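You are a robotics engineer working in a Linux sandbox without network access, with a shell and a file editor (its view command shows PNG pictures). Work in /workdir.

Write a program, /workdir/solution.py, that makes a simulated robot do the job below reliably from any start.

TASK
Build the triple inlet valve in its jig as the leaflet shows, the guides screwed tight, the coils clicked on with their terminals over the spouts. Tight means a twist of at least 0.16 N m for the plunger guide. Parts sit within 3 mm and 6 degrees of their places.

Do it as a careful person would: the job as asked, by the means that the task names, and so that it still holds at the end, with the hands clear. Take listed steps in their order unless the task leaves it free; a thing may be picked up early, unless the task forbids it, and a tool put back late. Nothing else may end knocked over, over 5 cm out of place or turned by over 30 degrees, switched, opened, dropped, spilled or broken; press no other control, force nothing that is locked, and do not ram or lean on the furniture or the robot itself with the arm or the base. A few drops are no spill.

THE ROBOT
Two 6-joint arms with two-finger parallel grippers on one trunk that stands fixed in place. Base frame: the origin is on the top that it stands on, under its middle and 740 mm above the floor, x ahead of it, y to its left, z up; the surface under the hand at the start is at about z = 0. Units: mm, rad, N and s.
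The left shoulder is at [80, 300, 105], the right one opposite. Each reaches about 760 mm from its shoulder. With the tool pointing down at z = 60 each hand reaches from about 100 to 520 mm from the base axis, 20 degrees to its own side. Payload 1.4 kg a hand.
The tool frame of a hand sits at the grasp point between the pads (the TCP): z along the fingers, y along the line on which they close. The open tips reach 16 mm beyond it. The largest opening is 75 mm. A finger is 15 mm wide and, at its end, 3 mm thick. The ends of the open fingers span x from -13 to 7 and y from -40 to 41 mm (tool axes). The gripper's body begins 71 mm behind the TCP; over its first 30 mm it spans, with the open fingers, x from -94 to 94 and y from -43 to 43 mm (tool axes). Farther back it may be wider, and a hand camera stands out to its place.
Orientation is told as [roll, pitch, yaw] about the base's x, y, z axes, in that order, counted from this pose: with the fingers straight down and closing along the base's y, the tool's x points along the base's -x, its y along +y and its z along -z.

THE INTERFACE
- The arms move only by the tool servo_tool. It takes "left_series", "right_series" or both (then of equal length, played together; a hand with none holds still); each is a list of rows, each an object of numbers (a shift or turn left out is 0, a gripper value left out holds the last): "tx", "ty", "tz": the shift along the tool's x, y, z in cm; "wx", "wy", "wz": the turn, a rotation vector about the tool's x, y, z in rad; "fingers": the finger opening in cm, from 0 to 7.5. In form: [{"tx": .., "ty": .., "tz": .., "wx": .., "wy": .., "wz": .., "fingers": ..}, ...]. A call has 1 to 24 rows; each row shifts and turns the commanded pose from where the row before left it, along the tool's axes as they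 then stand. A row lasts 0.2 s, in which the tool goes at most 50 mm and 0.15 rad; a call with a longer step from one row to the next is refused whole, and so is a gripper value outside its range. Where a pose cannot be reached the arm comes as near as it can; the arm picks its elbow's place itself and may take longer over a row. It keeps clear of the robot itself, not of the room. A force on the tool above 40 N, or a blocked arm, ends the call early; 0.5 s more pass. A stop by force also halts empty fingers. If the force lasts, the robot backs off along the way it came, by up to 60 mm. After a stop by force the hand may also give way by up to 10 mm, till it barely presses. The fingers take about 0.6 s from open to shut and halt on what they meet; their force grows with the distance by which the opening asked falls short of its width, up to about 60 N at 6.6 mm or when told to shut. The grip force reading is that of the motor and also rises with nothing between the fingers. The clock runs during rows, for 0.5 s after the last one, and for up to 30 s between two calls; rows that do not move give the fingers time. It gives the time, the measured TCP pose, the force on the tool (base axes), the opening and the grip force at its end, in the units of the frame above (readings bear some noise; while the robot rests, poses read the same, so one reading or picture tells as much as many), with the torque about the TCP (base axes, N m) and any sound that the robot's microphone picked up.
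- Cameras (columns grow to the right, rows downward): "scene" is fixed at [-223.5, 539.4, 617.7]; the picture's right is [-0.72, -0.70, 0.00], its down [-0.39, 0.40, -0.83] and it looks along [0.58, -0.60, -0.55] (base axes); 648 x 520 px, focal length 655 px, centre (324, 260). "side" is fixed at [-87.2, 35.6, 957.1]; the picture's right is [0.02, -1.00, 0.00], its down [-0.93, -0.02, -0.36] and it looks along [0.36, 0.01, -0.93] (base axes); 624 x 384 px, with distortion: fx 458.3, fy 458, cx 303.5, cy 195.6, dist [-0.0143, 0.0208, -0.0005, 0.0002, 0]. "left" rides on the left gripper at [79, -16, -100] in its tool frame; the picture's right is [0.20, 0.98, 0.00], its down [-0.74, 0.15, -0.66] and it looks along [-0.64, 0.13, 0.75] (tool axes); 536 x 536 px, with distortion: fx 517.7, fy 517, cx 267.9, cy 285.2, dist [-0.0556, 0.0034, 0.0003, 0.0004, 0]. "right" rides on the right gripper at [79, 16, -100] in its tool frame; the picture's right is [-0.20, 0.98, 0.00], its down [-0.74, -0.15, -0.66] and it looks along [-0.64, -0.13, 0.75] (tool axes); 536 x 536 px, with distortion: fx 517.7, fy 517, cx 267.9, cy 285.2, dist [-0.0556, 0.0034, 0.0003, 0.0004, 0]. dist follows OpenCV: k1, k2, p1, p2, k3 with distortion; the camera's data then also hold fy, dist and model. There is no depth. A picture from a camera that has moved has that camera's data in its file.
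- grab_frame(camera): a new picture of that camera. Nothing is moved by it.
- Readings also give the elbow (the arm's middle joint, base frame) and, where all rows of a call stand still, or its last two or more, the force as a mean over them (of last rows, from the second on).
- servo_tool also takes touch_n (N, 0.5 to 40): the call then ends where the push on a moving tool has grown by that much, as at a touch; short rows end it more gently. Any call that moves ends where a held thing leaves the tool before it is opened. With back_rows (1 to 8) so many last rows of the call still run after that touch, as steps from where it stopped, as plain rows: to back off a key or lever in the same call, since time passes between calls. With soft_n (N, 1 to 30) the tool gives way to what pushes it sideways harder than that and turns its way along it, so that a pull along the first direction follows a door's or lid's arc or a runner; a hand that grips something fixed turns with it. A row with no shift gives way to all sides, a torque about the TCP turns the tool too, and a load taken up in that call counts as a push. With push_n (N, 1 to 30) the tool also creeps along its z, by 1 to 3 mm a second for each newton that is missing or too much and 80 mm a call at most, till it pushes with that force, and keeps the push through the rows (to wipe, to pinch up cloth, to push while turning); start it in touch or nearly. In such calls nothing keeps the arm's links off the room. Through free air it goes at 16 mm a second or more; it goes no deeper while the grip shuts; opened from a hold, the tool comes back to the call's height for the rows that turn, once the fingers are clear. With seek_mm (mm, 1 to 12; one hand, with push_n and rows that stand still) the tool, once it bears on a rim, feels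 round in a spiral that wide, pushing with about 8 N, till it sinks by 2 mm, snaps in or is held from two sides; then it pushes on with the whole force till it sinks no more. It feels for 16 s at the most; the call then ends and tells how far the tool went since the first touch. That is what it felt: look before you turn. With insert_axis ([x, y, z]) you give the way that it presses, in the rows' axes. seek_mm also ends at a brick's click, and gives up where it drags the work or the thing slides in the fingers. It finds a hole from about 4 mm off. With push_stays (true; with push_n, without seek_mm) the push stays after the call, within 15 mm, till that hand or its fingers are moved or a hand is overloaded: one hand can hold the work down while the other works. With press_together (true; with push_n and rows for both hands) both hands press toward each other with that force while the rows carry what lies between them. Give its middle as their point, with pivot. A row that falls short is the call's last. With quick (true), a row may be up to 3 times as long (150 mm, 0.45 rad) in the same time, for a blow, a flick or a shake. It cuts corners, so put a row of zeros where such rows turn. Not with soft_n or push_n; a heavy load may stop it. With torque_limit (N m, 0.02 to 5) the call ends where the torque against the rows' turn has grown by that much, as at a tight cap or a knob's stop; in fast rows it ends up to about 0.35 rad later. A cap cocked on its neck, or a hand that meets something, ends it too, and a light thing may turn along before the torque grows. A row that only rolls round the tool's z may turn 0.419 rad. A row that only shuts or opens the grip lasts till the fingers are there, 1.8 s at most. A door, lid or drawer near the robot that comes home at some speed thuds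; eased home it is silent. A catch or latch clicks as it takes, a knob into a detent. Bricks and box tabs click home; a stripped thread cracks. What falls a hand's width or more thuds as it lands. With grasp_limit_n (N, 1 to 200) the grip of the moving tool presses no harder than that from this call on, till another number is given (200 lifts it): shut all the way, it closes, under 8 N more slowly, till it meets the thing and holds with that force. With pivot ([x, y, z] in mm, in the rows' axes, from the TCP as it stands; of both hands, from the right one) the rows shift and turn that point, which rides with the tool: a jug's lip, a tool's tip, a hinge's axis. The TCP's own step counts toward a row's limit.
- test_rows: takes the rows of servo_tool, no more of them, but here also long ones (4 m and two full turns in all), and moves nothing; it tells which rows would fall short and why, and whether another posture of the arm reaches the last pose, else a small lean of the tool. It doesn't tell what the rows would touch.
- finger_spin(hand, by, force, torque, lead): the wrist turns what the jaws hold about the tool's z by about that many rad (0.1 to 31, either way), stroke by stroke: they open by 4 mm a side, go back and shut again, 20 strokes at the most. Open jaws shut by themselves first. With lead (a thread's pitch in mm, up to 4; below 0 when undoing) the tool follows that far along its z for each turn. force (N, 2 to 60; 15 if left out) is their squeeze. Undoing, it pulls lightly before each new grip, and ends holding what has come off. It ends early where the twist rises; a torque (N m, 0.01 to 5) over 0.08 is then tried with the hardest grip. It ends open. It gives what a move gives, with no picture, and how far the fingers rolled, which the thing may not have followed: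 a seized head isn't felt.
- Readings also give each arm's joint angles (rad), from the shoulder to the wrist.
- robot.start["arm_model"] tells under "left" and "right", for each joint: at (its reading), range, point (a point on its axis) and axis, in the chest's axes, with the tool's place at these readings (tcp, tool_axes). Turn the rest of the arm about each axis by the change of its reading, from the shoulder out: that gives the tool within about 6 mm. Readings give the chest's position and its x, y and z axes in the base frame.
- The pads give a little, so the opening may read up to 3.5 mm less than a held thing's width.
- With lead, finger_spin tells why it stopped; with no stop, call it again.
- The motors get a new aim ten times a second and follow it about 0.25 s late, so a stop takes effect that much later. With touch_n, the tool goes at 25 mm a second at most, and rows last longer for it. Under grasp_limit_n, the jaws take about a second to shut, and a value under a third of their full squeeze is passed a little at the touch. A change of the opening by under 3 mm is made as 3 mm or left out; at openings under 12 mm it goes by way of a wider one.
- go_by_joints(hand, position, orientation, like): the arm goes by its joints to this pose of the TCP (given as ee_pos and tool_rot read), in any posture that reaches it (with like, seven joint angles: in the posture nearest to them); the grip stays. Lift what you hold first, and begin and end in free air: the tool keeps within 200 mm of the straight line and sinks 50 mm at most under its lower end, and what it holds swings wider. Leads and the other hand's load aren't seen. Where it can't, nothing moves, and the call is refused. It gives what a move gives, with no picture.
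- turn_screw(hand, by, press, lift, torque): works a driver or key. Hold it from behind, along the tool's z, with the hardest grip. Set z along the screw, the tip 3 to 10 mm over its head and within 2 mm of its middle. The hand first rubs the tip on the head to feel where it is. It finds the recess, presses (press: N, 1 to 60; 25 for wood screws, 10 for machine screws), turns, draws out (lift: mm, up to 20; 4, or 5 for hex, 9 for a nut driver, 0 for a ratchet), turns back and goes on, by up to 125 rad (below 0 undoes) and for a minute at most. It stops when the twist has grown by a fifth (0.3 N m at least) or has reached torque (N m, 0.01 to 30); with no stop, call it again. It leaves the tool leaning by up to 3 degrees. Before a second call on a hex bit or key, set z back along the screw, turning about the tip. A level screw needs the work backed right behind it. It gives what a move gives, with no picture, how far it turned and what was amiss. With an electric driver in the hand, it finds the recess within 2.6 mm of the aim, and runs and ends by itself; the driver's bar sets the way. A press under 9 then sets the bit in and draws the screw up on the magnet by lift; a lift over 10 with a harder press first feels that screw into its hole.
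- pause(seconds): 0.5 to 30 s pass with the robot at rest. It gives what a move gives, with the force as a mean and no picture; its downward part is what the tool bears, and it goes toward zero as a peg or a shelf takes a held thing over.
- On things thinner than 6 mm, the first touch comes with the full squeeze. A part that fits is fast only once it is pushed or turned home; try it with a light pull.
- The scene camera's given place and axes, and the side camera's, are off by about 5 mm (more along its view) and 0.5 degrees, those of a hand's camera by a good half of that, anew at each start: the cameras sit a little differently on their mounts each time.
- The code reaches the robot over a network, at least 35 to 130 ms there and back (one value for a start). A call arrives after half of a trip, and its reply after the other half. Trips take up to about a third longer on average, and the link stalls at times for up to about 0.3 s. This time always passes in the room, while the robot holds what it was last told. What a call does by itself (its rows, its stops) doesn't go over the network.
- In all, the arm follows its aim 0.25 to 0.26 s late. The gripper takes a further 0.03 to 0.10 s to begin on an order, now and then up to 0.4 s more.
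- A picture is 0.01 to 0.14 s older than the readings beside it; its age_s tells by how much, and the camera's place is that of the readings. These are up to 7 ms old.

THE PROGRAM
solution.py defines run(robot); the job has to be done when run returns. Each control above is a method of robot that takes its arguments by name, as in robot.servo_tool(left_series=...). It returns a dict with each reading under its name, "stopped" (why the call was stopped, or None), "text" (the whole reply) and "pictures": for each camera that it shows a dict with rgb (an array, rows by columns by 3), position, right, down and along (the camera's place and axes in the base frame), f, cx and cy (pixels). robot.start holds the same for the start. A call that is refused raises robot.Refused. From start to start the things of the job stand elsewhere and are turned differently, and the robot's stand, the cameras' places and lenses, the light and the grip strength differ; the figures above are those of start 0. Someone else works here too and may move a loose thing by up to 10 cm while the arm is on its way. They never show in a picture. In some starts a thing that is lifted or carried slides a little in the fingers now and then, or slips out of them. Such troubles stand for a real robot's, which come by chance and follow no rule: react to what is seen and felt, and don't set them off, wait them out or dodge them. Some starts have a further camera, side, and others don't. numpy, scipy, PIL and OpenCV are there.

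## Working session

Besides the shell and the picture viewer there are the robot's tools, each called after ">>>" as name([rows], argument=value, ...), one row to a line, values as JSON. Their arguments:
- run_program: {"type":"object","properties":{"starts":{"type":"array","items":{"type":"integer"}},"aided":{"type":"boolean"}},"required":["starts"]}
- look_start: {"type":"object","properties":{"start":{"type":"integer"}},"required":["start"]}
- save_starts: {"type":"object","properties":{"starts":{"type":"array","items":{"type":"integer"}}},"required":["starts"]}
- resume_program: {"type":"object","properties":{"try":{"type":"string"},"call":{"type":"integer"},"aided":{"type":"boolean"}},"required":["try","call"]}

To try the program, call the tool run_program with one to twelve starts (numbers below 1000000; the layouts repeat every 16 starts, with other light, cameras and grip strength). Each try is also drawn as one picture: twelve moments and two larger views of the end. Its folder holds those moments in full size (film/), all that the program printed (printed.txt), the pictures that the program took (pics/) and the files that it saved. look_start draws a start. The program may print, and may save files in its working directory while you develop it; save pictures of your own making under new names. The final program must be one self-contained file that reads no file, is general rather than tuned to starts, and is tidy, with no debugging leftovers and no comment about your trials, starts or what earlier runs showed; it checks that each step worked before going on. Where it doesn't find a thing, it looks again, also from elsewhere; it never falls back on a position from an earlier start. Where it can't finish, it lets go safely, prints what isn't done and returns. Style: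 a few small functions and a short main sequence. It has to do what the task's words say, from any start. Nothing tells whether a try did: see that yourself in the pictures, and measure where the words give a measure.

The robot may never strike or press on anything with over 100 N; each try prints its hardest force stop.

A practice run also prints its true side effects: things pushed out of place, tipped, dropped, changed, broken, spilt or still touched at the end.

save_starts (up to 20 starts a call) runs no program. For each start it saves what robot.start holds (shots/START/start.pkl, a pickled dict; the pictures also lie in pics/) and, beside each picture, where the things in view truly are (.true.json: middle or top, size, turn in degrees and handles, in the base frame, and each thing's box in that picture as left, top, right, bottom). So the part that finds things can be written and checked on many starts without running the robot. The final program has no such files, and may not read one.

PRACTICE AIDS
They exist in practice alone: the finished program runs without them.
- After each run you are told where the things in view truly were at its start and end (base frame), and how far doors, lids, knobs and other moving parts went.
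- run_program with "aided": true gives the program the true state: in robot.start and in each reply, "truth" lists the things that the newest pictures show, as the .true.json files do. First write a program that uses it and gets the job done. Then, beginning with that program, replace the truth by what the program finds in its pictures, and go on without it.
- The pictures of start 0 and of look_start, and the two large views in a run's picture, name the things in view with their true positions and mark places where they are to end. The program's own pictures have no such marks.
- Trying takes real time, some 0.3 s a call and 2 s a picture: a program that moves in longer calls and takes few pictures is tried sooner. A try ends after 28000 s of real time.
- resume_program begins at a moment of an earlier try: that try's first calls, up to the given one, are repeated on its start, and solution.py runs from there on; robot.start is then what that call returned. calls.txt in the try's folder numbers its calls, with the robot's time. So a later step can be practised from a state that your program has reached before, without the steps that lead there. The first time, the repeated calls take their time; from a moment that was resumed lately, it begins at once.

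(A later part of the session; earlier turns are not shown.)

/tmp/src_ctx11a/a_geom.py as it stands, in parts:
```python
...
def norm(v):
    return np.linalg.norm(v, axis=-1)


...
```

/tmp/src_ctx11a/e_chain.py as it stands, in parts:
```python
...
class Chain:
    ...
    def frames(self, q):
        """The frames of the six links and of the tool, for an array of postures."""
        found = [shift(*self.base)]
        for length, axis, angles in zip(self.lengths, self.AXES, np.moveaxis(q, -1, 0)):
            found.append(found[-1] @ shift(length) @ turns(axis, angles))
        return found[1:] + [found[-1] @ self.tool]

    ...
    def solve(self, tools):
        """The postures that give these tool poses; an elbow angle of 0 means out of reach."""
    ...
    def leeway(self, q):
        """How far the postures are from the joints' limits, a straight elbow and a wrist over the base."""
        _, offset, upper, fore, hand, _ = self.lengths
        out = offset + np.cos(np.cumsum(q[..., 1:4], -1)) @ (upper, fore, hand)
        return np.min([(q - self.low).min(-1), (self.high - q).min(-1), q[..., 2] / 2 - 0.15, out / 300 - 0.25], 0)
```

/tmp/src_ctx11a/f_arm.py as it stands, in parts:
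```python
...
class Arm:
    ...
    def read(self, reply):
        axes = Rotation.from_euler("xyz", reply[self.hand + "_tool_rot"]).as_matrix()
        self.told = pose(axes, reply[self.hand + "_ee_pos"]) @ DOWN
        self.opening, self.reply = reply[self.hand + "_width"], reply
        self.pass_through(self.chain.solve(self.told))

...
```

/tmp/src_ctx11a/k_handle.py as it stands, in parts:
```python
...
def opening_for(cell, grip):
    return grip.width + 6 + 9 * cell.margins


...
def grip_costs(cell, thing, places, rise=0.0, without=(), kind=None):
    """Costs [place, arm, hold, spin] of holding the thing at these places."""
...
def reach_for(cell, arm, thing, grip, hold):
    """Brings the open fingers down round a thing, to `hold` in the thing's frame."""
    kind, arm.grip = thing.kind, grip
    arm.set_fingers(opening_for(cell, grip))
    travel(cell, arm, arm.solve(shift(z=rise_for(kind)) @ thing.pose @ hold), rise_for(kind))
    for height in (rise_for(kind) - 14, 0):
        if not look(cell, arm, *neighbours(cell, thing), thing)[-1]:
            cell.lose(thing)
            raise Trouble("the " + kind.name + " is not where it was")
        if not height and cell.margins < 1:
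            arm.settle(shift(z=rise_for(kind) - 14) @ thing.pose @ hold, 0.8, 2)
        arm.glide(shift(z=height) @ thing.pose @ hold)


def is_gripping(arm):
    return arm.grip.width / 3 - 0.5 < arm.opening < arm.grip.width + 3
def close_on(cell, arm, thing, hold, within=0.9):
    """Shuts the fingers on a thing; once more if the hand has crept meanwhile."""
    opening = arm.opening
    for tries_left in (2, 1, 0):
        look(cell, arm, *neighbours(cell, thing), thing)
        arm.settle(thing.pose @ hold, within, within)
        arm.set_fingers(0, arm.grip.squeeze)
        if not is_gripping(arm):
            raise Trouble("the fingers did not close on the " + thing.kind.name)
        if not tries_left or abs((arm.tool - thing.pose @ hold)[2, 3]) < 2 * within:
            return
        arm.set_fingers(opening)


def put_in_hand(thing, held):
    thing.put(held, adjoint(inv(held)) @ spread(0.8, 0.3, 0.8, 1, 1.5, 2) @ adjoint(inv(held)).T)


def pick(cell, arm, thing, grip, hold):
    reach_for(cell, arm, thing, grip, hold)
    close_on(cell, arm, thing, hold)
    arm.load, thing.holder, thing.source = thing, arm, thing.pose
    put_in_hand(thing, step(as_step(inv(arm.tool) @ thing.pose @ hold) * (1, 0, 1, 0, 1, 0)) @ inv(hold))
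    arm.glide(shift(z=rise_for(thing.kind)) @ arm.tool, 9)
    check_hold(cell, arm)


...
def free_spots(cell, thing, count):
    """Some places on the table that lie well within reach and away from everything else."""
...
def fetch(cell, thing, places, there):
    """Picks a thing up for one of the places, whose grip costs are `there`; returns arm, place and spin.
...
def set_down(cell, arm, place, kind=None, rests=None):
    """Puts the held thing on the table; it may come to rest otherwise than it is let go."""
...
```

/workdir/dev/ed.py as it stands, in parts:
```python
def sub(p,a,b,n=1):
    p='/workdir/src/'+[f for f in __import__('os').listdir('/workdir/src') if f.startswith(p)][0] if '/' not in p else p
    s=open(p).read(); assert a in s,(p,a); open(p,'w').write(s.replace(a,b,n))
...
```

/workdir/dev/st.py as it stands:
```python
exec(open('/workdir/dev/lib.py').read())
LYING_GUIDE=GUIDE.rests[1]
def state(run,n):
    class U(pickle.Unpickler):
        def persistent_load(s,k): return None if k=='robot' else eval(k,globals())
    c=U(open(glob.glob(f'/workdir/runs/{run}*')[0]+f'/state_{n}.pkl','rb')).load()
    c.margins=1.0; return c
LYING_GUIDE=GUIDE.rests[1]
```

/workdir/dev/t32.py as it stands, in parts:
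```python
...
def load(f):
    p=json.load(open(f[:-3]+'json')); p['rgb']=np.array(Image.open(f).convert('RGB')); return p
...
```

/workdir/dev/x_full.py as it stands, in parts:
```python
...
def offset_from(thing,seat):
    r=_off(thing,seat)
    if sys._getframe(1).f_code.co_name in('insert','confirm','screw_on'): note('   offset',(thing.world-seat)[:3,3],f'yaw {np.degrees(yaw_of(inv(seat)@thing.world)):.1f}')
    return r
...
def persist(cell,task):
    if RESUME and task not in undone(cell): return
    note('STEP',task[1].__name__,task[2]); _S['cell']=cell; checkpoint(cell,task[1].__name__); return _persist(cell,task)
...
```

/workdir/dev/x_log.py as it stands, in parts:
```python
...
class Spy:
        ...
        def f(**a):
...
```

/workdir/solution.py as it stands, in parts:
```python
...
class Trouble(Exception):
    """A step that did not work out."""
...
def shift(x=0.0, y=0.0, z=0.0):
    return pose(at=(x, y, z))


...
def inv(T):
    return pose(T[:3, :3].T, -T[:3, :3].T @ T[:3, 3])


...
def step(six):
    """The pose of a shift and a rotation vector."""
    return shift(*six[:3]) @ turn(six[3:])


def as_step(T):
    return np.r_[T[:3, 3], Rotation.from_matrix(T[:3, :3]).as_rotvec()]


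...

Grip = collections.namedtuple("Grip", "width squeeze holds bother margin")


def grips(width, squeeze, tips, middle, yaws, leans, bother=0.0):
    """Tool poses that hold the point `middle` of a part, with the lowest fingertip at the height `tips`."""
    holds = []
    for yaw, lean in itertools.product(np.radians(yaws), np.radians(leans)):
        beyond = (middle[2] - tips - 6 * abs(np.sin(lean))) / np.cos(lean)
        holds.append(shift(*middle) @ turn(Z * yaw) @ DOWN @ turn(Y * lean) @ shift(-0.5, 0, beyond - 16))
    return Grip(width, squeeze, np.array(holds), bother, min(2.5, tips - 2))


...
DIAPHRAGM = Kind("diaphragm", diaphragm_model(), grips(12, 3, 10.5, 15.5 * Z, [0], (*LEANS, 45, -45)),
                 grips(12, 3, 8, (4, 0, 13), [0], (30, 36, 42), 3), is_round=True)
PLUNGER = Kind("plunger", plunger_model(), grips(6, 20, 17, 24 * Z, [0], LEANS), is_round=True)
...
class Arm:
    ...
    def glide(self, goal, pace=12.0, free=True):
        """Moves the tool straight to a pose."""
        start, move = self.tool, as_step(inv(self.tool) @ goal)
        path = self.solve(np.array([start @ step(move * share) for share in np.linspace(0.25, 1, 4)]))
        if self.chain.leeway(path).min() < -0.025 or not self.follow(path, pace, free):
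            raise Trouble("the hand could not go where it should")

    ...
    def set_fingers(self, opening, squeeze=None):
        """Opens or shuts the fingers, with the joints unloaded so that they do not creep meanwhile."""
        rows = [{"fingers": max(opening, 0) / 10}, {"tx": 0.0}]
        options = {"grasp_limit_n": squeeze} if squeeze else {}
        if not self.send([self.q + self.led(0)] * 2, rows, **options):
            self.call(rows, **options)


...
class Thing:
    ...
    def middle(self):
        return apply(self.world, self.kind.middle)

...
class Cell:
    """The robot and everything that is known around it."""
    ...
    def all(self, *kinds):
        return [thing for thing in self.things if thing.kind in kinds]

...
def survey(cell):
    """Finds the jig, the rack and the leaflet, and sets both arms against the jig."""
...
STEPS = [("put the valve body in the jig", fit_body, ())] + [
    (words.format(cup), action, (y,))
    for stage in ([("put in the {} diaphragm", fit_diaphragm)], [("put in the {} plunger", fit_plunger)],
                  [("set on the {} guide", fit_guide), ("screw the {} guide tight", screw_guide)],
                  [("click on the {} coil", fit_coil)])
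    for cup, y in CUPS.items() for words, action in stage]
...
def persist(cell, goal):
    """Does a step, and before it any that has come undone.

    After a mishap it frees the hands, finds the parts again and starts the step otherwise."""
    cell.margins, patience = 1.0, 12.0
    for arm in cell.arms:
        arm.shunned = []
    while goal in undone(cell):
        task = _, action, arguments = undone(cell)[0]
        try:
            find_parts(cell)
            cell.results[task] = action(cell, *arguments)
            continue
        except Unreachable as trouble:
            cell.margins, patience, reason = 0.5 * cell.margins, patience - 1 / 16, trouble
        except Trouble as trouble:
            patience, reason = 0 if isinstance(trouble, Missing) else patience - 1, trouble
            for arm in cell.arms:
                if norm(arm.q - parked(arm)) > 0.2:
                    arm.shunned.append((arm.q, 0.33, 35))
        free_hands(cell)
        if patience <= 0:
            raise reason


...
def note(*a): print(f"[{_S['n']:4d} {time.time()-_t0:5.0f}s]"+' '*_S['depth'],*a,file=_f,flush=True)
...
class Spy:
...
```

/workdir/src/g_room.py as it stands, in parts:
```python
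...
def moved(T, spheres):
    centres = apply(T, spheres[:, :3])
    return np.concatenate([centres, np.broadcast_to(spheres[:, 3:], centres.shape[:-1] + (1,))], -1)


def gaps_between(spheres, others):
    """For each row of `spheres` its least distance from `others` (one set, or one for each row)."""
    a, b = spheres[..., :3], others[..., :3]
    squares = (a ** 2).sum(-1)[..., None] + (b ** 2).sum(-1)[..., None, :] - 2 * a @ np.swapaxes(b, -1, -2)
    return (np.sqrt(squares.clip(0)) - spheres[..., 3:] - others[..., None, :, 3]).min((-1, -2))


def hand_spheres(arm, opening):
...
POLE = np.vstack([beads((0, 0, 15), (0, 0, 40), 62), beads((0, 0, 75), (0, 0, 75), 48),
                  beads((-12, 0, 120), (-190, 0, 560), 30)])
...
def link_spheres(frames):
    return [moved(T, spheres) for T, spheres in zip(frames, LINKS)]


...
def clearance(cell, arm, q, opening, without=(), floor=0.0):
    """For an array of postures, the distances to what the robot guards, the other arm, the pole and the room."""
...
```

```bash
cd /workdir && grep -n -B8 -A3 "err (6.1 8.7 40.8" runs/051_start648/log.txt | cut -c1-200; cat > dev/t46.py <<'E'
exec(open('/workdir/dev/st.py').read())
import os,re
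for run in ('051_start648','051_start584','051_start616','051_start504','050_start488','047_start456'):
  n=max(int(f[6:-4]) for f in os.listdir('runs/'+run) if f.startswith('state_') and int(f[6:-4])<300)
  c=state(run,n); arm=c.arms[1]; L=open(f'runs/{run}/log.txt').read().split('\n'); who=''
  for i,l in enumerate(L):
    if ' pick ' in l: who=l
    m=re.search(r'glide \[(.*?)\] err \((.*?)\) F (.*)',l)
    if m and re.search(r'pick right diaphragm@\[ +\d+\. 2',who) and float(m[1].split()[2])<30 and float(m[1].split()[0])<20:
        k=next((int(x[1:5]) for x in L[i:i+4] if 'see' in x),None)
        if k is None or not os.path.exists(f'runs/{run}/o/{k:04d}.pkl'): continue
        T=pickle.load(open(f'runs/{run}/o/{k:04d}.pkl','rb'))['tool']; q=arm.solve(T); fr=arm.frames(q[None])
        hand=moved(fr[-1],hand_spheres(arm,18)); links=link_spheres(fr)
        g=[gaps_between(hand[:,j:j+1],POLE)[0] for j in range(hand.shape[1])]
        print(run,k,'err',m[2],'F',m[3],'q',q,'room',clearance(c,arm,q[None],18).T[0].round(),'hand',hand[0,np.argmin(g)].round(),round(min(g)),[round(gaps_between(x,POLE)[0]) for x in links[1:]])
E
python3 dev/t46.py
```

```text
1567-[1188  1287s]       test_rows ok
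1568-[1190  1287s]       test_rows ok
1569-[1192  1288s]       test_rows ok
1570-[1194  1289s]       test_rows ok
1571-[1196  1290s]       test_rows ok
1572-[1198  1291s]       test_rows ok
1573-[1199  1292s]      settle (7.2 9.2 30.2 3.6 -0.8 -1.4) -> (7.4 8.8 28.7 3.8 -0.6 -1.5) 16
1574-[1200  1292s]       test_rows ok
1575:[1201  1294s]      glide [  1. 221.  26.] err (6.1 8.7 40.8 5.3 -1.5 -1.7) F [2.4, -8.8, 15.7]
1576-[1201  1294s]   close_on right diaphragm@[  4. 231.  10.]
1577-[1202  1295s]      see diaphragm ok s=0.75  (-0.3 -0.4 -2.4 -0.2 -0.1 0.1)
1578-[1203  1295s]       test_rows ok
051_start648 1202 err 6.1 8.7 40.8 5.3 -1.5 -1.7 F [2.4, -8.8, 15.7] q [ 1.77 -1.08  1.35  0.43 -0.37  0.23] room [15. 14.  9. 52.] hand [-43. 112.  69.  17.] 44 [128, 9, 52, 74]
051_start648 1274 err -2.6 -2.6 8.0 -0.8 0.6 0.0 F [1.3, -0.5, 1.3] q [ 1.75 -0.76  0.78  1.1  -0.32  0.52] room [ 7.  6. 21.  3.] hand [-74. 126.  83.  17.] 73 [63, 21, 125, 124]
051_start648 1635 err 7.8 7.2 40.8 4.7 -1.9 -1.5 F [1.3, -7.8, 16.9] q [ 1.75 -1.03  1.23  0.6  -0.34  0.23] room [14. 13. 20. 33.] hand [-41. 111.  80.  17.] 46 [119, 20, 71, 87]
051_start648 1770 err -2.6 -1.1 3.6 0.4 0.1 0.3 F [-2.5, 4.6, 2.4] q [ 1.78 -0.69  0.67  1.22 -0.44  0.8 ] room [7. 7. 8. 1.] hand [-99. 149.  75.  17.] 103 [47, 8, 132, 128]
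051_start584 315 err -0.6 2.4 10.1 1.0 0.3 0.4 F [-0.5, 1.3, 2.9] q [ 1.79 -0.92  1.12  0.74 -0.45  0.51] room [ 6. 20.  9.  3.] hand [-79. 119.  64.  17.] 66 [94, 9, 83, 95]
051_start616 342 err -0.7 0.9 4.1 0.3 0.0 0.2 F [-0.7, 0.8, 1.4] q [ 1.79 -0.9   1.12  0.75 -0.46  0.51] room [ 5. 21.  8.  3.] hand [-81. 118.  57.  17.] 65 [92, 8, 84, 94]
051_start616 478 err 0.4 -1.5 -0.9 -0.5 0.2 0.1 F [-0.4, -1.4, 1.6] q [ 1.77 -1.01  1.37  0.44 -0.32  0.24] room [ 3. 21.  8.  1.] hand [-49.  95.  42.  17.] 28 [117, 8, 55, 73]
051_start616 736 err -5.9 0.4 14.3 -0.0 1.1 1.0 F [-0.5, 0.8, 1.9] q [ 1.75 -0.93  1.13  0.66 -0.26  0.23] room [ 7.  8. 24.  7.] hand [-48. 112.  68.  17.] 47 [101, 24, 89, 102]
051_start616 780 err -2.9 0.8 9.6 -0.2 0.4 0.6 F [-1.3, 4.6, 0.9] q [ 1.81 -0.73  0.78  1.05 -0.59  0.78] room [ 6. 10.  4.  1.] hand [-105.  158.   63.   17.] 112 [55, 4, 118, 122]
051_start504 356 err -0.9 1.8 8.7 0.9 0.3 0.1 F [0.5, 0.0, 2.5] q [ 1.77 -1.02  1.36  0.45 -0.33  0.24] room [ 5. 19.  6.  2.] hand [-52. 102.  47.  17.] 36 [119, 6, 54, 73]
050_start488 541 err -3.2 4.2 7.5 1.4 0.9 0.2 F [-0.4, 3.3, 3.0] q [ 1.75 -0.78  0.84  1.02 -0.32  0.53] room [ 7.  3. 21. -1.] hand [-78. 129.  81.  17.] 78 [69, 21, 120, 122]
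047_start456 268 err 6.3 8.1 40.7 4.8 -1.7 -1.8 F [2.2, -8.7, 15.3] q [ 1.75 -1.02  1.21  0.61 -0.34  0.24] room [14. 13. 19. 34.] hand [-45. 110.  82.  17.] 47 [117, 19, 72, 88]
047_start456 539 err -0.2 2.6 3.9 0.9 0.2 0.0 F [-0.4, 0.0, 1.2] q [ 1.79 -0.91  1.12  0.74 -0.46  0.51] room [ 6. 20.  6.  0.] hand [-79. 120.  54.  17.] 65 [89, 6, 85, 97]
```

```bash
cd /workdir && python3 - <<'E'
import glob,re,numpy as np
E=[]
for d in sorted(glob.glob('runs/04[6-9]_*')+glob.glob('runs/05*')):
    for l in open(d+'/log.txt'):
        m=re.search(r'glide \[(.*?)\] err \((.*?)\) F (.*)',l)
        if m: E.append((round(float(np.linalg.norm([float(x) for x in m[2].split()[:3]])),1),d[5:],l[1:5],m[1],m[2],m[3]))
E.sort(reverse=True); print(len(E),np.percentile([e[0] for e in E],[50,90,99,99.9]))
for e in E[:22]: print(e)
E
```

```text
7700 [ 1.5     3.4     8.1    29.4301]
(42.2, '051_start648', '1634', '  1. 222.  27.', '7.8 7.2 40.8 4.7 -1.9 -1.5', '[1.3, -7.8, 16.9]')
(42.2, '051_start648', '1201', '  1. 221.  26.', '6.1 8.7 40.8 5.3 -1.5 -1.7', '[2.4, -8.8, 15.7]')
(42.0, '047_start456', ' 267', '  1. 222.  27.', '6.3 8.1 40.7 4.8 -1.7 -1.8', '[2.2, -8.7, 15.3]')
(31.8, '050_start477', ' 610', ' 568. -339.   86.', '30.6 -5.3 7.0 -1.6 -7.3 0.2', '[-10.0, 2.2, -5.2]')
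(30.5, '050_start488', ' 306', ' -2. 221.  42.', '9.1 4.9 28.7 3.1 -2.5 -1.5', '[1.6, -3.5, 8.1]')
(29.8, '051_start648', '1618', '  2. 222.  42.', '6.2 7.4 28.2 3.6 -1.7 -0.8', '[0.7, 0.7, 10.6]')
(29.6, '051_start648', '1182', '  2. 221.  41.', '3.8 8.2 28.2 3.6 -0.8 -1.2', '[1.8, -3.6, 8.5]')
(29.5, '047_start456', ' 257', '  2. 222.  42.', '3.8 8.1 28.1 3.8 -1.0 -0.7', '[2.0, -1.1, 6.9]')
(29.4, '051_start536', ' 296', ' -1. 222.  42.', '8.7 0.8 28.1 2.0 -2.6 -1.3', '[1.2, -5.6, 10.5]')
(15.5, '051_start616', ' 735', '  7. 234.  27.', '-5.9 0.4 14.3 -0.0 1.1 1.0', '[-0.5, 0.8, 1.9]')
(15.4, '051_start552', ' 412', '203. 251.  76.', '0.9 7.1 13.6 1.5 -0.3 0.2', '[-1.1, -4.3, -1.5]')
(14.2, '051_start552', ' 660', ' 284. -238.   54.', '11.9 7.7 -0.4 0.2 -1.0 0.8', '[0.3, -0.7, -2.6]')
(14.2, '051_start552', ' 646', '202. 247.  74.', '1.1 5.4 13.1 1.3 -0.4 0.2', '[-1.8, -6.9, -1.8]')
(13.8, '051_start552', ' 493', '205. 244.  70.', '-2.2 5.3 12.6 1.2 -0.3 0.6', '[-0.2, -1.8, -0.6]')
(12.2, '051_start552', ' 655', ' 266. -249.   32.', '11.0 5.0 1.3 -0.4 -0.4 0.5', '[2.0, 1.9, 2.0]')
(11.9, '051_start552', ' 409', '205. 243.  60.', '-2.3 7.9 8.6 1.1 -0.4 0.3', '[0.8, 6.7, 2.0]')
(11.7, '051_start552', ' 657', ' 266. -249.   24.', '10.4 4.8 2.6 -0.4 -0.3 0.5', '[1.9, 1.5, 0.7]')
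(11.5, '049_start472', '1124', ' 263. -242.   76.', '-0.8 1.9 -11.3 0.8 0.3 0.0', '[0.6, 0.5, -1.2]')
(10.5, '051_start552', ' 571', '204. 243.  70.', '-0.9 6.3 8.3 0.9 -0.3 0.4', '[0.0, 1.7, 0.2]')
(10.5, '051_start552', ' 490', '204. 247.  74.', '0.6 6.1 8.5 1.2 -0.3 0.1', '[0.1, -4.4, -1.4]')
(10.5, '047_start450', ' 642', '260.  45.  98.', '-3.7 -7.4 -6.4 -1.7 1.1 0.1', '[-0.1, -0.7, 0.2]')
(10.4, '051_start584', ' 314', '  0. 222.  27.', '-0.6 2.4 10.1 1.0 0.3 0.4', '[-0.5, 1.3, 2.9]')
```

```bash
cd /workdir && awk '$0~/^\[ (59[5-9]|6[0-2][0-9]) /' runs/050_start477/log.txt | cut -c1-190
```

```text
[ 597  1501s]       settle (-1.5 -4.6 12.8 -0.9 -0.4 -3.8) -> (1.7 0.4 2.3 -1.2 -0.4 -0.2) 8
[ 598  1503s]       fingers 0 -> 35.4 20.6 crept [2.57 0.49 4.04]
[ 599  1504s]       fingers 51.7 -> 51.5 0.0 crept [ 3.51 -0.14  5.4 ]
[ 600  1506s]       see plunger g NO s=0.31 WIDE (2.4 -11.3 -0.1 0.1 -0.0 5.0)
[ 608  1513s]       settle (8.2 0.7 11.7 -1.5 -1.7 -0.0) -> (1.2 0.2 3.7 -1.4 0.1 -0.3) 8
[ 609  1516s]       fingers 0 -> 35.4 20.8 crept [2.55 0.71 5.97]
[ 610  1520s]      glide [ 568. -339.   86.] err (30.6 -5.3 7.0 -1.6 -7.3 0.2) F [-10.0, 2.2, -5.2]
[ 611  1522s]      see plunger g* ok s=0.62  (3.9 0.4 1.7 0.6 -1.1 0.2)
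[ 611  1522s]   set_down right
[ 614  1533s]      see plunger g* ok s=0.64  (1.0 -0.3 2.1 -0.1 -0.0 -0.2)
[ 614  1533s]      see jig out of view
[ 615  1536s]      glide [ 335. -427.   46.] err (1.5 1.5 2.1 -0.1 -0.7 0.4) F [0.2, 0.7, 1.5]
[ 616  1538s]      glide [ 335. -427.   38.] err (0.4 2.0 -0.3 0.1 -0.2 0.4) F [-0.8, 0.3, 1.0]
[ 616  1538s]    let_go right 47.203759584
[ 617  1539s]       fingers 46 -> 46.4 0.1 crept [-0.09  0.1   0.17]
[ 618  1542s]       glide [ 336. -425.   85.] err (-1.5 1.6 -3.4 0.1 0.2 0.2) F [0.9, -1.1, -1.7]
[ 618  1542s]   pick right plunger guide@[ 318. -427.   20.]
[ 618  1542s]    reach_for right plunger guide@[ 318. -427.   20.]
[ 619  1543s]       fingers 52.0 -> 52.4 0.0 crept [ 0.01  0.31 -0.5 ]
[ 622  1547s]       see plunger g ok s=0.57  (-1.1 -1.7 -0.2 -0.0 0.1 -2.6)
[ 623  1549s]       glide [ 327. -425.   61.] err (0.9 3.0 -1.8 -0.1 -0.0 0.9) F [-2.1, -0.8, 1.0]
[ 624  1550s]       see plunger g ok s=0.56  (-0.2 -0.2 -0.5 -0.0 0.1 0.2)
[ 625  1552s]       glide [ 327. -425.   28.] err (1.2 1.2 -0.5 0.1 0.1 0.3) F [-0.2, 0.1, 0.7]
[ 625  1552s]    close_on right plunger guide@[ 319. -425.   20.]
[ 626  1553s]       see plunger g ok s=0.60  (1.0 1.2 -0.1 -0.0 0.2 -0.0)
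```

```bash
cd /workdir && awk '$0~/^\[ (5[5-8][0-9]|59[0-7]) /' runs/050_start477/log.txt | cut -c1-190 | tail -32; ls runs/050_start477/o | awk '$0>"0570" && $0<"0612"' | grep jpg | tr '\n' ' '; cat dev/ov.py
```

```text
[ 564  1454s]     swing [-149. -135.] True tq [-0.04, -0.03, -0.05] F [-1.7, -2.9, -0.4] 29.7
[ 565  1456s]    glide [299. -56. 121.] err (2.1 2.1 -0.9 -0.0 0.3 0.5) F [1.9, -0.2, -0.5]
[ 565  1456s] confirm plunger guide@[299. -55.  60.] right
[ 566  1457s]    see jig ok s=0.84  (-0.6 0.5 0.4 0.0 0.0 0.1)
[ 566  1458s]    see valve bod ok s=0.61  (-0.0 0.3 0.5 -0.1 -0.1 0.2)
[ 566  1458s]    see plunger g ok s=0.62  (-0.0 -0.1 -0.7 -0.1 0.1 0.0)
[ 566  1458s]     offset [-0.26 -0.   -0.02] yaw 105.1
[ 566  1458s] STEP fit_guide (55.0,)
[ 566  1458s] CHECKPOINT fit_guide
[ 566  1458s] find_parts
[ 566  1458s] confirm plunger@[298.   0.  59.]
[ 569  1463s]    see jig ok s=0.74  (-0.9 -0.6 -0.3 -0.1 0.1 -0.0)
[ 569  1463s]    see valve bod ok s=0.70  (0.1 -0.0 -0.0 -0.0 -0.1 0.0)
[ 569  1463s]    see diaphragm ok s=0.69 WIDE (1.5 0.2 0.7 -0.1 -0.0 0.0)
[ 569  1463s]    see plunger ok s=0.50  (-1.9 0.5 4.7 -0.0 0.0 -0.0)
[ 569  1463s]     offset [0. 0. 0.] yaw 0.0
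[ 569  1463s] stand_up plunger guide@[ 562. -329.   20.]
[ 569  1464s]  fetch plunger guide@[ 562. -329.   20.]
[ 569  1465s]   pick right plunger guide@[ 562. -329.   20.]
[ 569  1465s]    reach_for right plunger guide@[ 562. -329.   20.]
[ 570  1467s]       fingers 52.0 -> 51.7 0.1 crept [-0.46 -0.35 -0.44]
[ 574  1476s]       see plunger g ok s=0.65  (-2.3 -2.0 -0.3 -0.2 0.1 -0.3)
[ 575  1477s]       glide [ 555. -345.   62.] err (5.2 2.8 -1.0 -0.1 -0.0 0.4) F [5.7, -1.5, 0.3]
[ 576  1479s]       see plunger g ok s=0.58  (-0.4 -1.2 0.8 -0.1 0.1 -0.2)
[ 577  1481s]       glide [ 556. -345.   29.] err (4.9 2.2 0.2 0.0 0.1 0.4) F [5.7, -0.9, 0.9]
[ 577  1481s]    close_on right plunger guide@[ 563. -330.   20.]
[ 578  1483s]       see plunger g ok s=0.59  (-0.7 -0.5 1.2 -0.1 0.0 0.1)
[ 586  1490s]       settle (5.0 3.3 -0.3 0.1 0.1 0.3) -> (2.0 -0.3 2.5 -1.0 0.8 0.3) 8
[ 587  1492s]       fingers 0 -> 35.6 20.3 crept [2.39 0.63 4.63]
[ 588  1493s]       fingers 51.7 -> 51.7 0.0 crept [2.58 0.55 5.87]
[ 589  1494s]       see plunger g ok s=0.63 WIDE (8.7 -5.6 0.4 0.0 0.4 4.3)
[ 597  1501s]       settle (-1.5 -4.6 12.8 -0.9 -0.4 -3.8) -> (1.7 0.4 2.3 -1.2 -0.4 -0.2) 8
0574.jpg 0576.jpg 0578.jpg 0589.jpg 0600.jpg 0611.jpg import sys,cv2,numpy as np,glob
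sys.path.insert(0,'/workdir/dev'); from mont import mont
d=glob.glob(f'/workdir/runs/{sys.argv[1]}*')[0]; crop=int(sys.argv[2]); ims=[]
for n in sys.argv[3:]:
    im=cv2.imread(f'{d}/o/{int(n):04d}.jpg')
    if crop: im=im[400-crop//2:400+crop//2,402-crop//2:402+crop//2]
    im=cv2.resize(im,(480,480),interpolation=cv2.INTER_AREA); cv2.putText(im,n,(4,16),0,.6,(0,255,255),2); ims.append(im)
mont(ims,'/workdir/dev/m.png',min(4,len(ims)) if len(ims)!=6 else 3)
```

```bash
cd /workdir && cat > dev/t47.py <<'E'
exec(open('/workdir/dev/st.py').read())
run='050_start477'; c=state(run,566); arm=c.arms[1]
print(arm.chain.low,arm.chain.high,np.degrees(arm.offset))
for k in (574,576,578,589,600,611,614):
    T=pickle.load(open(f'runs/{run}/o/{k:04d}.pkl','rb'))['tool']; q=arm.solve(T); fr=arm.frames(q[None])
    print(k,T[:3,3],T[:3,2],'q',q,arm.chain.leeway(q).round(3),clearance(c,arm,q[None],52).T[0].round(),'cam',(T@arm.mount)[:3,3])
E
python3 dev/t47.py; python3 dev/ov.py 050_start477 0 574 578 600 611
```

```text
[-2.58 -3.11 -0.2  -1.3  -1.54 -2.06] [3.02 0.49 2.81 1.78 1.54 2.06] [-2.35 -0.45 -0.2   5.88 -1.09 -1.46]
574 [ 557.49 -338.85   77.99] [ 0.08  0.15 -0.99] q [-0.21 -0.73  0.62  1.55  0.19  1.82] 0.162 [200. 526. 246.  20.] cam [ 598.1  -287.86  188.69]
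576 [ 560.12 -341.58   60.56] [ 0.08  0.16 -0.98] q [-0.22 -0.72  0.68  1.49  0.2   1.82] 0.188 [206. 526. 246.  15.] cam [ 601.11 -291.41  171.5 ]
578 [ 560.52 -342.39   28.41] [ 0.07  0.16 -0.98] q [-0.22 -0.72  0.8   1.36  0.2   1.82] 0.238 [218. 526. 246.   4.] cam [ 601.73 -292.37  139.33]
589 [ 562.48 -344.87   41.6 ] [ 0.08  0.13 -0.99] q [-0.21 -0.72  0.74  1.41  0.18  1.82] 0.219 [213. 526. 246.   1.] cam [ 603.18 -292.21  151.49]
600 [ 571.94 -339.55   40.51] [ 0.09  0.13 -0.99] q [-0.2  -0.68  0.67  1.42  0.18  1.77] 0.183 [212. 525. 246.  -5.] cam [ 606.5  -283.22  150.68]
611 [ 598.6  -344.64   92.68] [ 0.2   0.1  -0.98] q [-0.2  -0.61  0.34  1.57  0.17  1.77] 0.02 [198. 525. 246.  15.] cam [ 621.23 -285.12  204.26]
614 [ 338.01 -424.85   84.99] [-0.13  0.01 -0.99] q [-0.35 -1.2   1.32  1.48 -0.01 -0.35] 0.292 [108. 527. 244.  68.] cam [ 269.76 -411.3   192.98]
```

View /workdir/runs/050_start477/film.png

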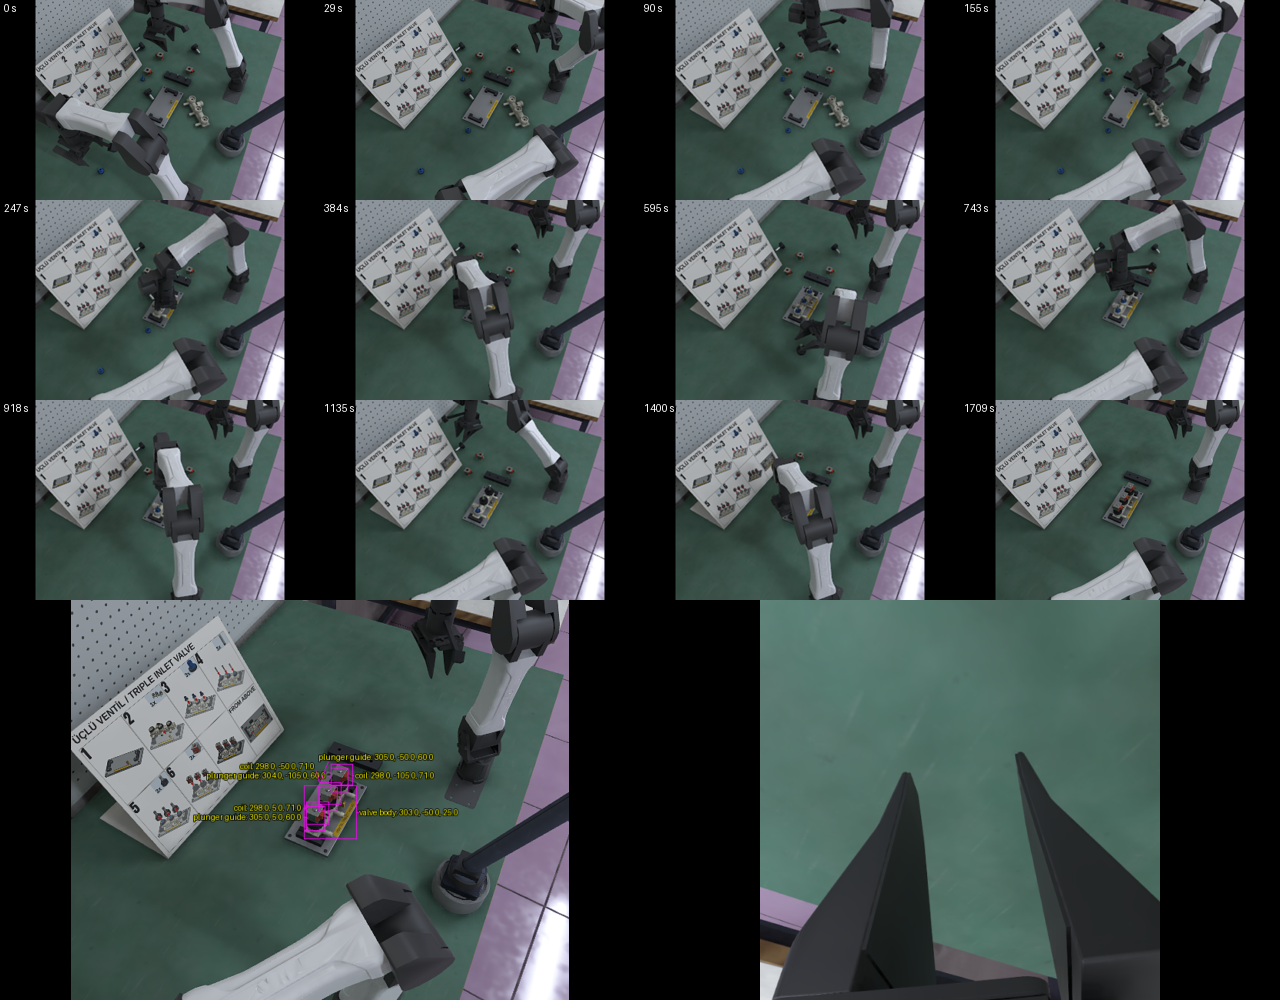

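```bash
cd /workdir && ls runs/050_start477; grep -n "^ *\(587\|609\|610\|611\)[ :.]" runs/050_start477/calls.txt | cut -c1-700; grep -h "joints allow" -r runs/0[0-2]*/printed.txt runs/0[0-2]*/log.txt 2>/dev/null | head -3 | cut -c1-400
```

```text
calls.txt
film
film.png
log.txt
o
pics
printed.txt
solution.py
state_128.pkl
state_154.pkl
state_186.pkl
state_220.pkl
state_250.pkl
state_277.pkl
state_308.pkl
state_379.pkl
state_439.pkl
state_511.pkl
state_566.pkl
state_65.pkl
state_703.pkl
state_764.pkl
state_824.pkl
state_866.pkl
587:587 1151.7 s servo_tool
609:609 1178.9 s servo_tool
610:610 1182.5 s servo_tool
611:611 1182.5 s grab_frame
```

```bash
cd /workdir && python3 - <<'E'
exec(open('/workdir/dev/ed.py').read())
sub('d','"width squeeze holds bother margin")','"width squeeze holds bother margin aside")')
sub('d','''def grips(width, squeeze, tips, middle, yaws, leans, bother=0.0):
    """Tool poses that hold the point `middle` of a part, with the lowest fingertip at the height `tips`."""''',
'''def grips(width, squeeze, tips, middle, yaws, leans, bother=0.0, aside=0.0):
    """Tool poses that hold the point `middle` of a part, with the lowest fingertip at the height `tips`.

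    In a cramped place the wide open hand may stand `aside`; one finger then draws the part to the middle."""''')
sub('d','shift(-0.5, 0, beyond - 16))','shift(-0.5, aside, beyond - 16))')
sub('d','bother, min(2.5, tips - 2))','bother, min(2.5, tips - 2), aside)')
sub('d','grips(12, 3, 8, (4, 0, 13), [0], (30, 36, 42), 3), is_round=True)','*(grips(12, 3, 8, (1, 0, 14), [0], (30, 36, 42), 5, aside) for aside in (15, -15)), is_round=True)')
sub('k','return grip.width + 6 + 9 * cell.margins','return 75 if grip.aside else grip.width + 6 + 9 * cell.margins')
sub('k','''        arm.glide(shift(z=height) @ thing.pose @ hold)
''','''        arm.glide(shift(z=height) @ thing.pose @ hold)
        if offset_from(thing, arm.tool @ inv(hold))[1] < -height - 20:
            raise Trouble("the hand is held up over the " + kind.name)
''')
sub('k','''    put_in_hand(thing, step(as_step(inv(arm.tool) @ thing.pose @ hold) * (1, 0, 1, 0, 1, 0)) @ inv(hold))
''','''    missed_by = as_step(inv(arm.tool) @ thing.pose @ hold) * (1, 0, 1, 0, 1, 0)
    put_in_hand(thing, step(missed_by) @ shift(0, grip.aside) @ inv(hold))
''')
sub('k','''        arm.set_fingers(0, arm.grip.squeeze)
''','''        if arm.grip.aside:
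            arm.set_fingers(arm.grip.width + 6, 20)
        arm.set_fingers(0, arm.grip.squeeze)
''')
sub('k',"if offset_from(thing, arm.tool @ inv(hold))[1] < -height - 20:","if (arm.tool - thing.pose @ hold)[2, 3] > height + 20:")
E
sed -n 1,75p src/k_handle.py | grep -n "aside\|held up" ; cat > dev/x_one.py <<'E'
def run(robot):
  try:
    cell=Cell(Spy(robot)); _S['cell']=cell; survey(cell)
    def move_it(cell):
        d=min(cell.all(*DIAPHRAGM.rests),key=lambda t:t.middle[0]); spots=free_spots(cell,d,4)
        arm,place,spin=fetch(cell,d,spots,grip_costs(cell,d,spots)); set_down(cell,arm,spots[place]@spin); d.done=True; return d
    STEPS[:]=[('move',move_it,())]
    try: persist(cell,STEPS[0])
    except Trouble as e: print('stopped',e)
  except Exception: note(traceback.format_exc()); print('CRASH')
E
(cat dev/x_full.py; cat dev/x_one.py) > dev/x_l8.py; sed -i 's/^    try: persist(cell,STEPS\[0\])/    try: persist(cell,STEPS[0])/' dev/x_l8.py; python3 build.py x_log x_l8; sed -i 's/cell.margins, patience = 1.0, 12.0/cell.margins, patience = 1.0, 2.5/' solution.py; grep -n "patience = " solution.py
```

```text
4:    return 75 if grip.aside else grip.width + 6 + 9 * cell.margins
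46:            raise Trouble("the hand is held up over the " + kind.name)
59:        if arm.grip.aside:
2106 lines
1911:    cell.margins, patience = 1.0, 2.5
```

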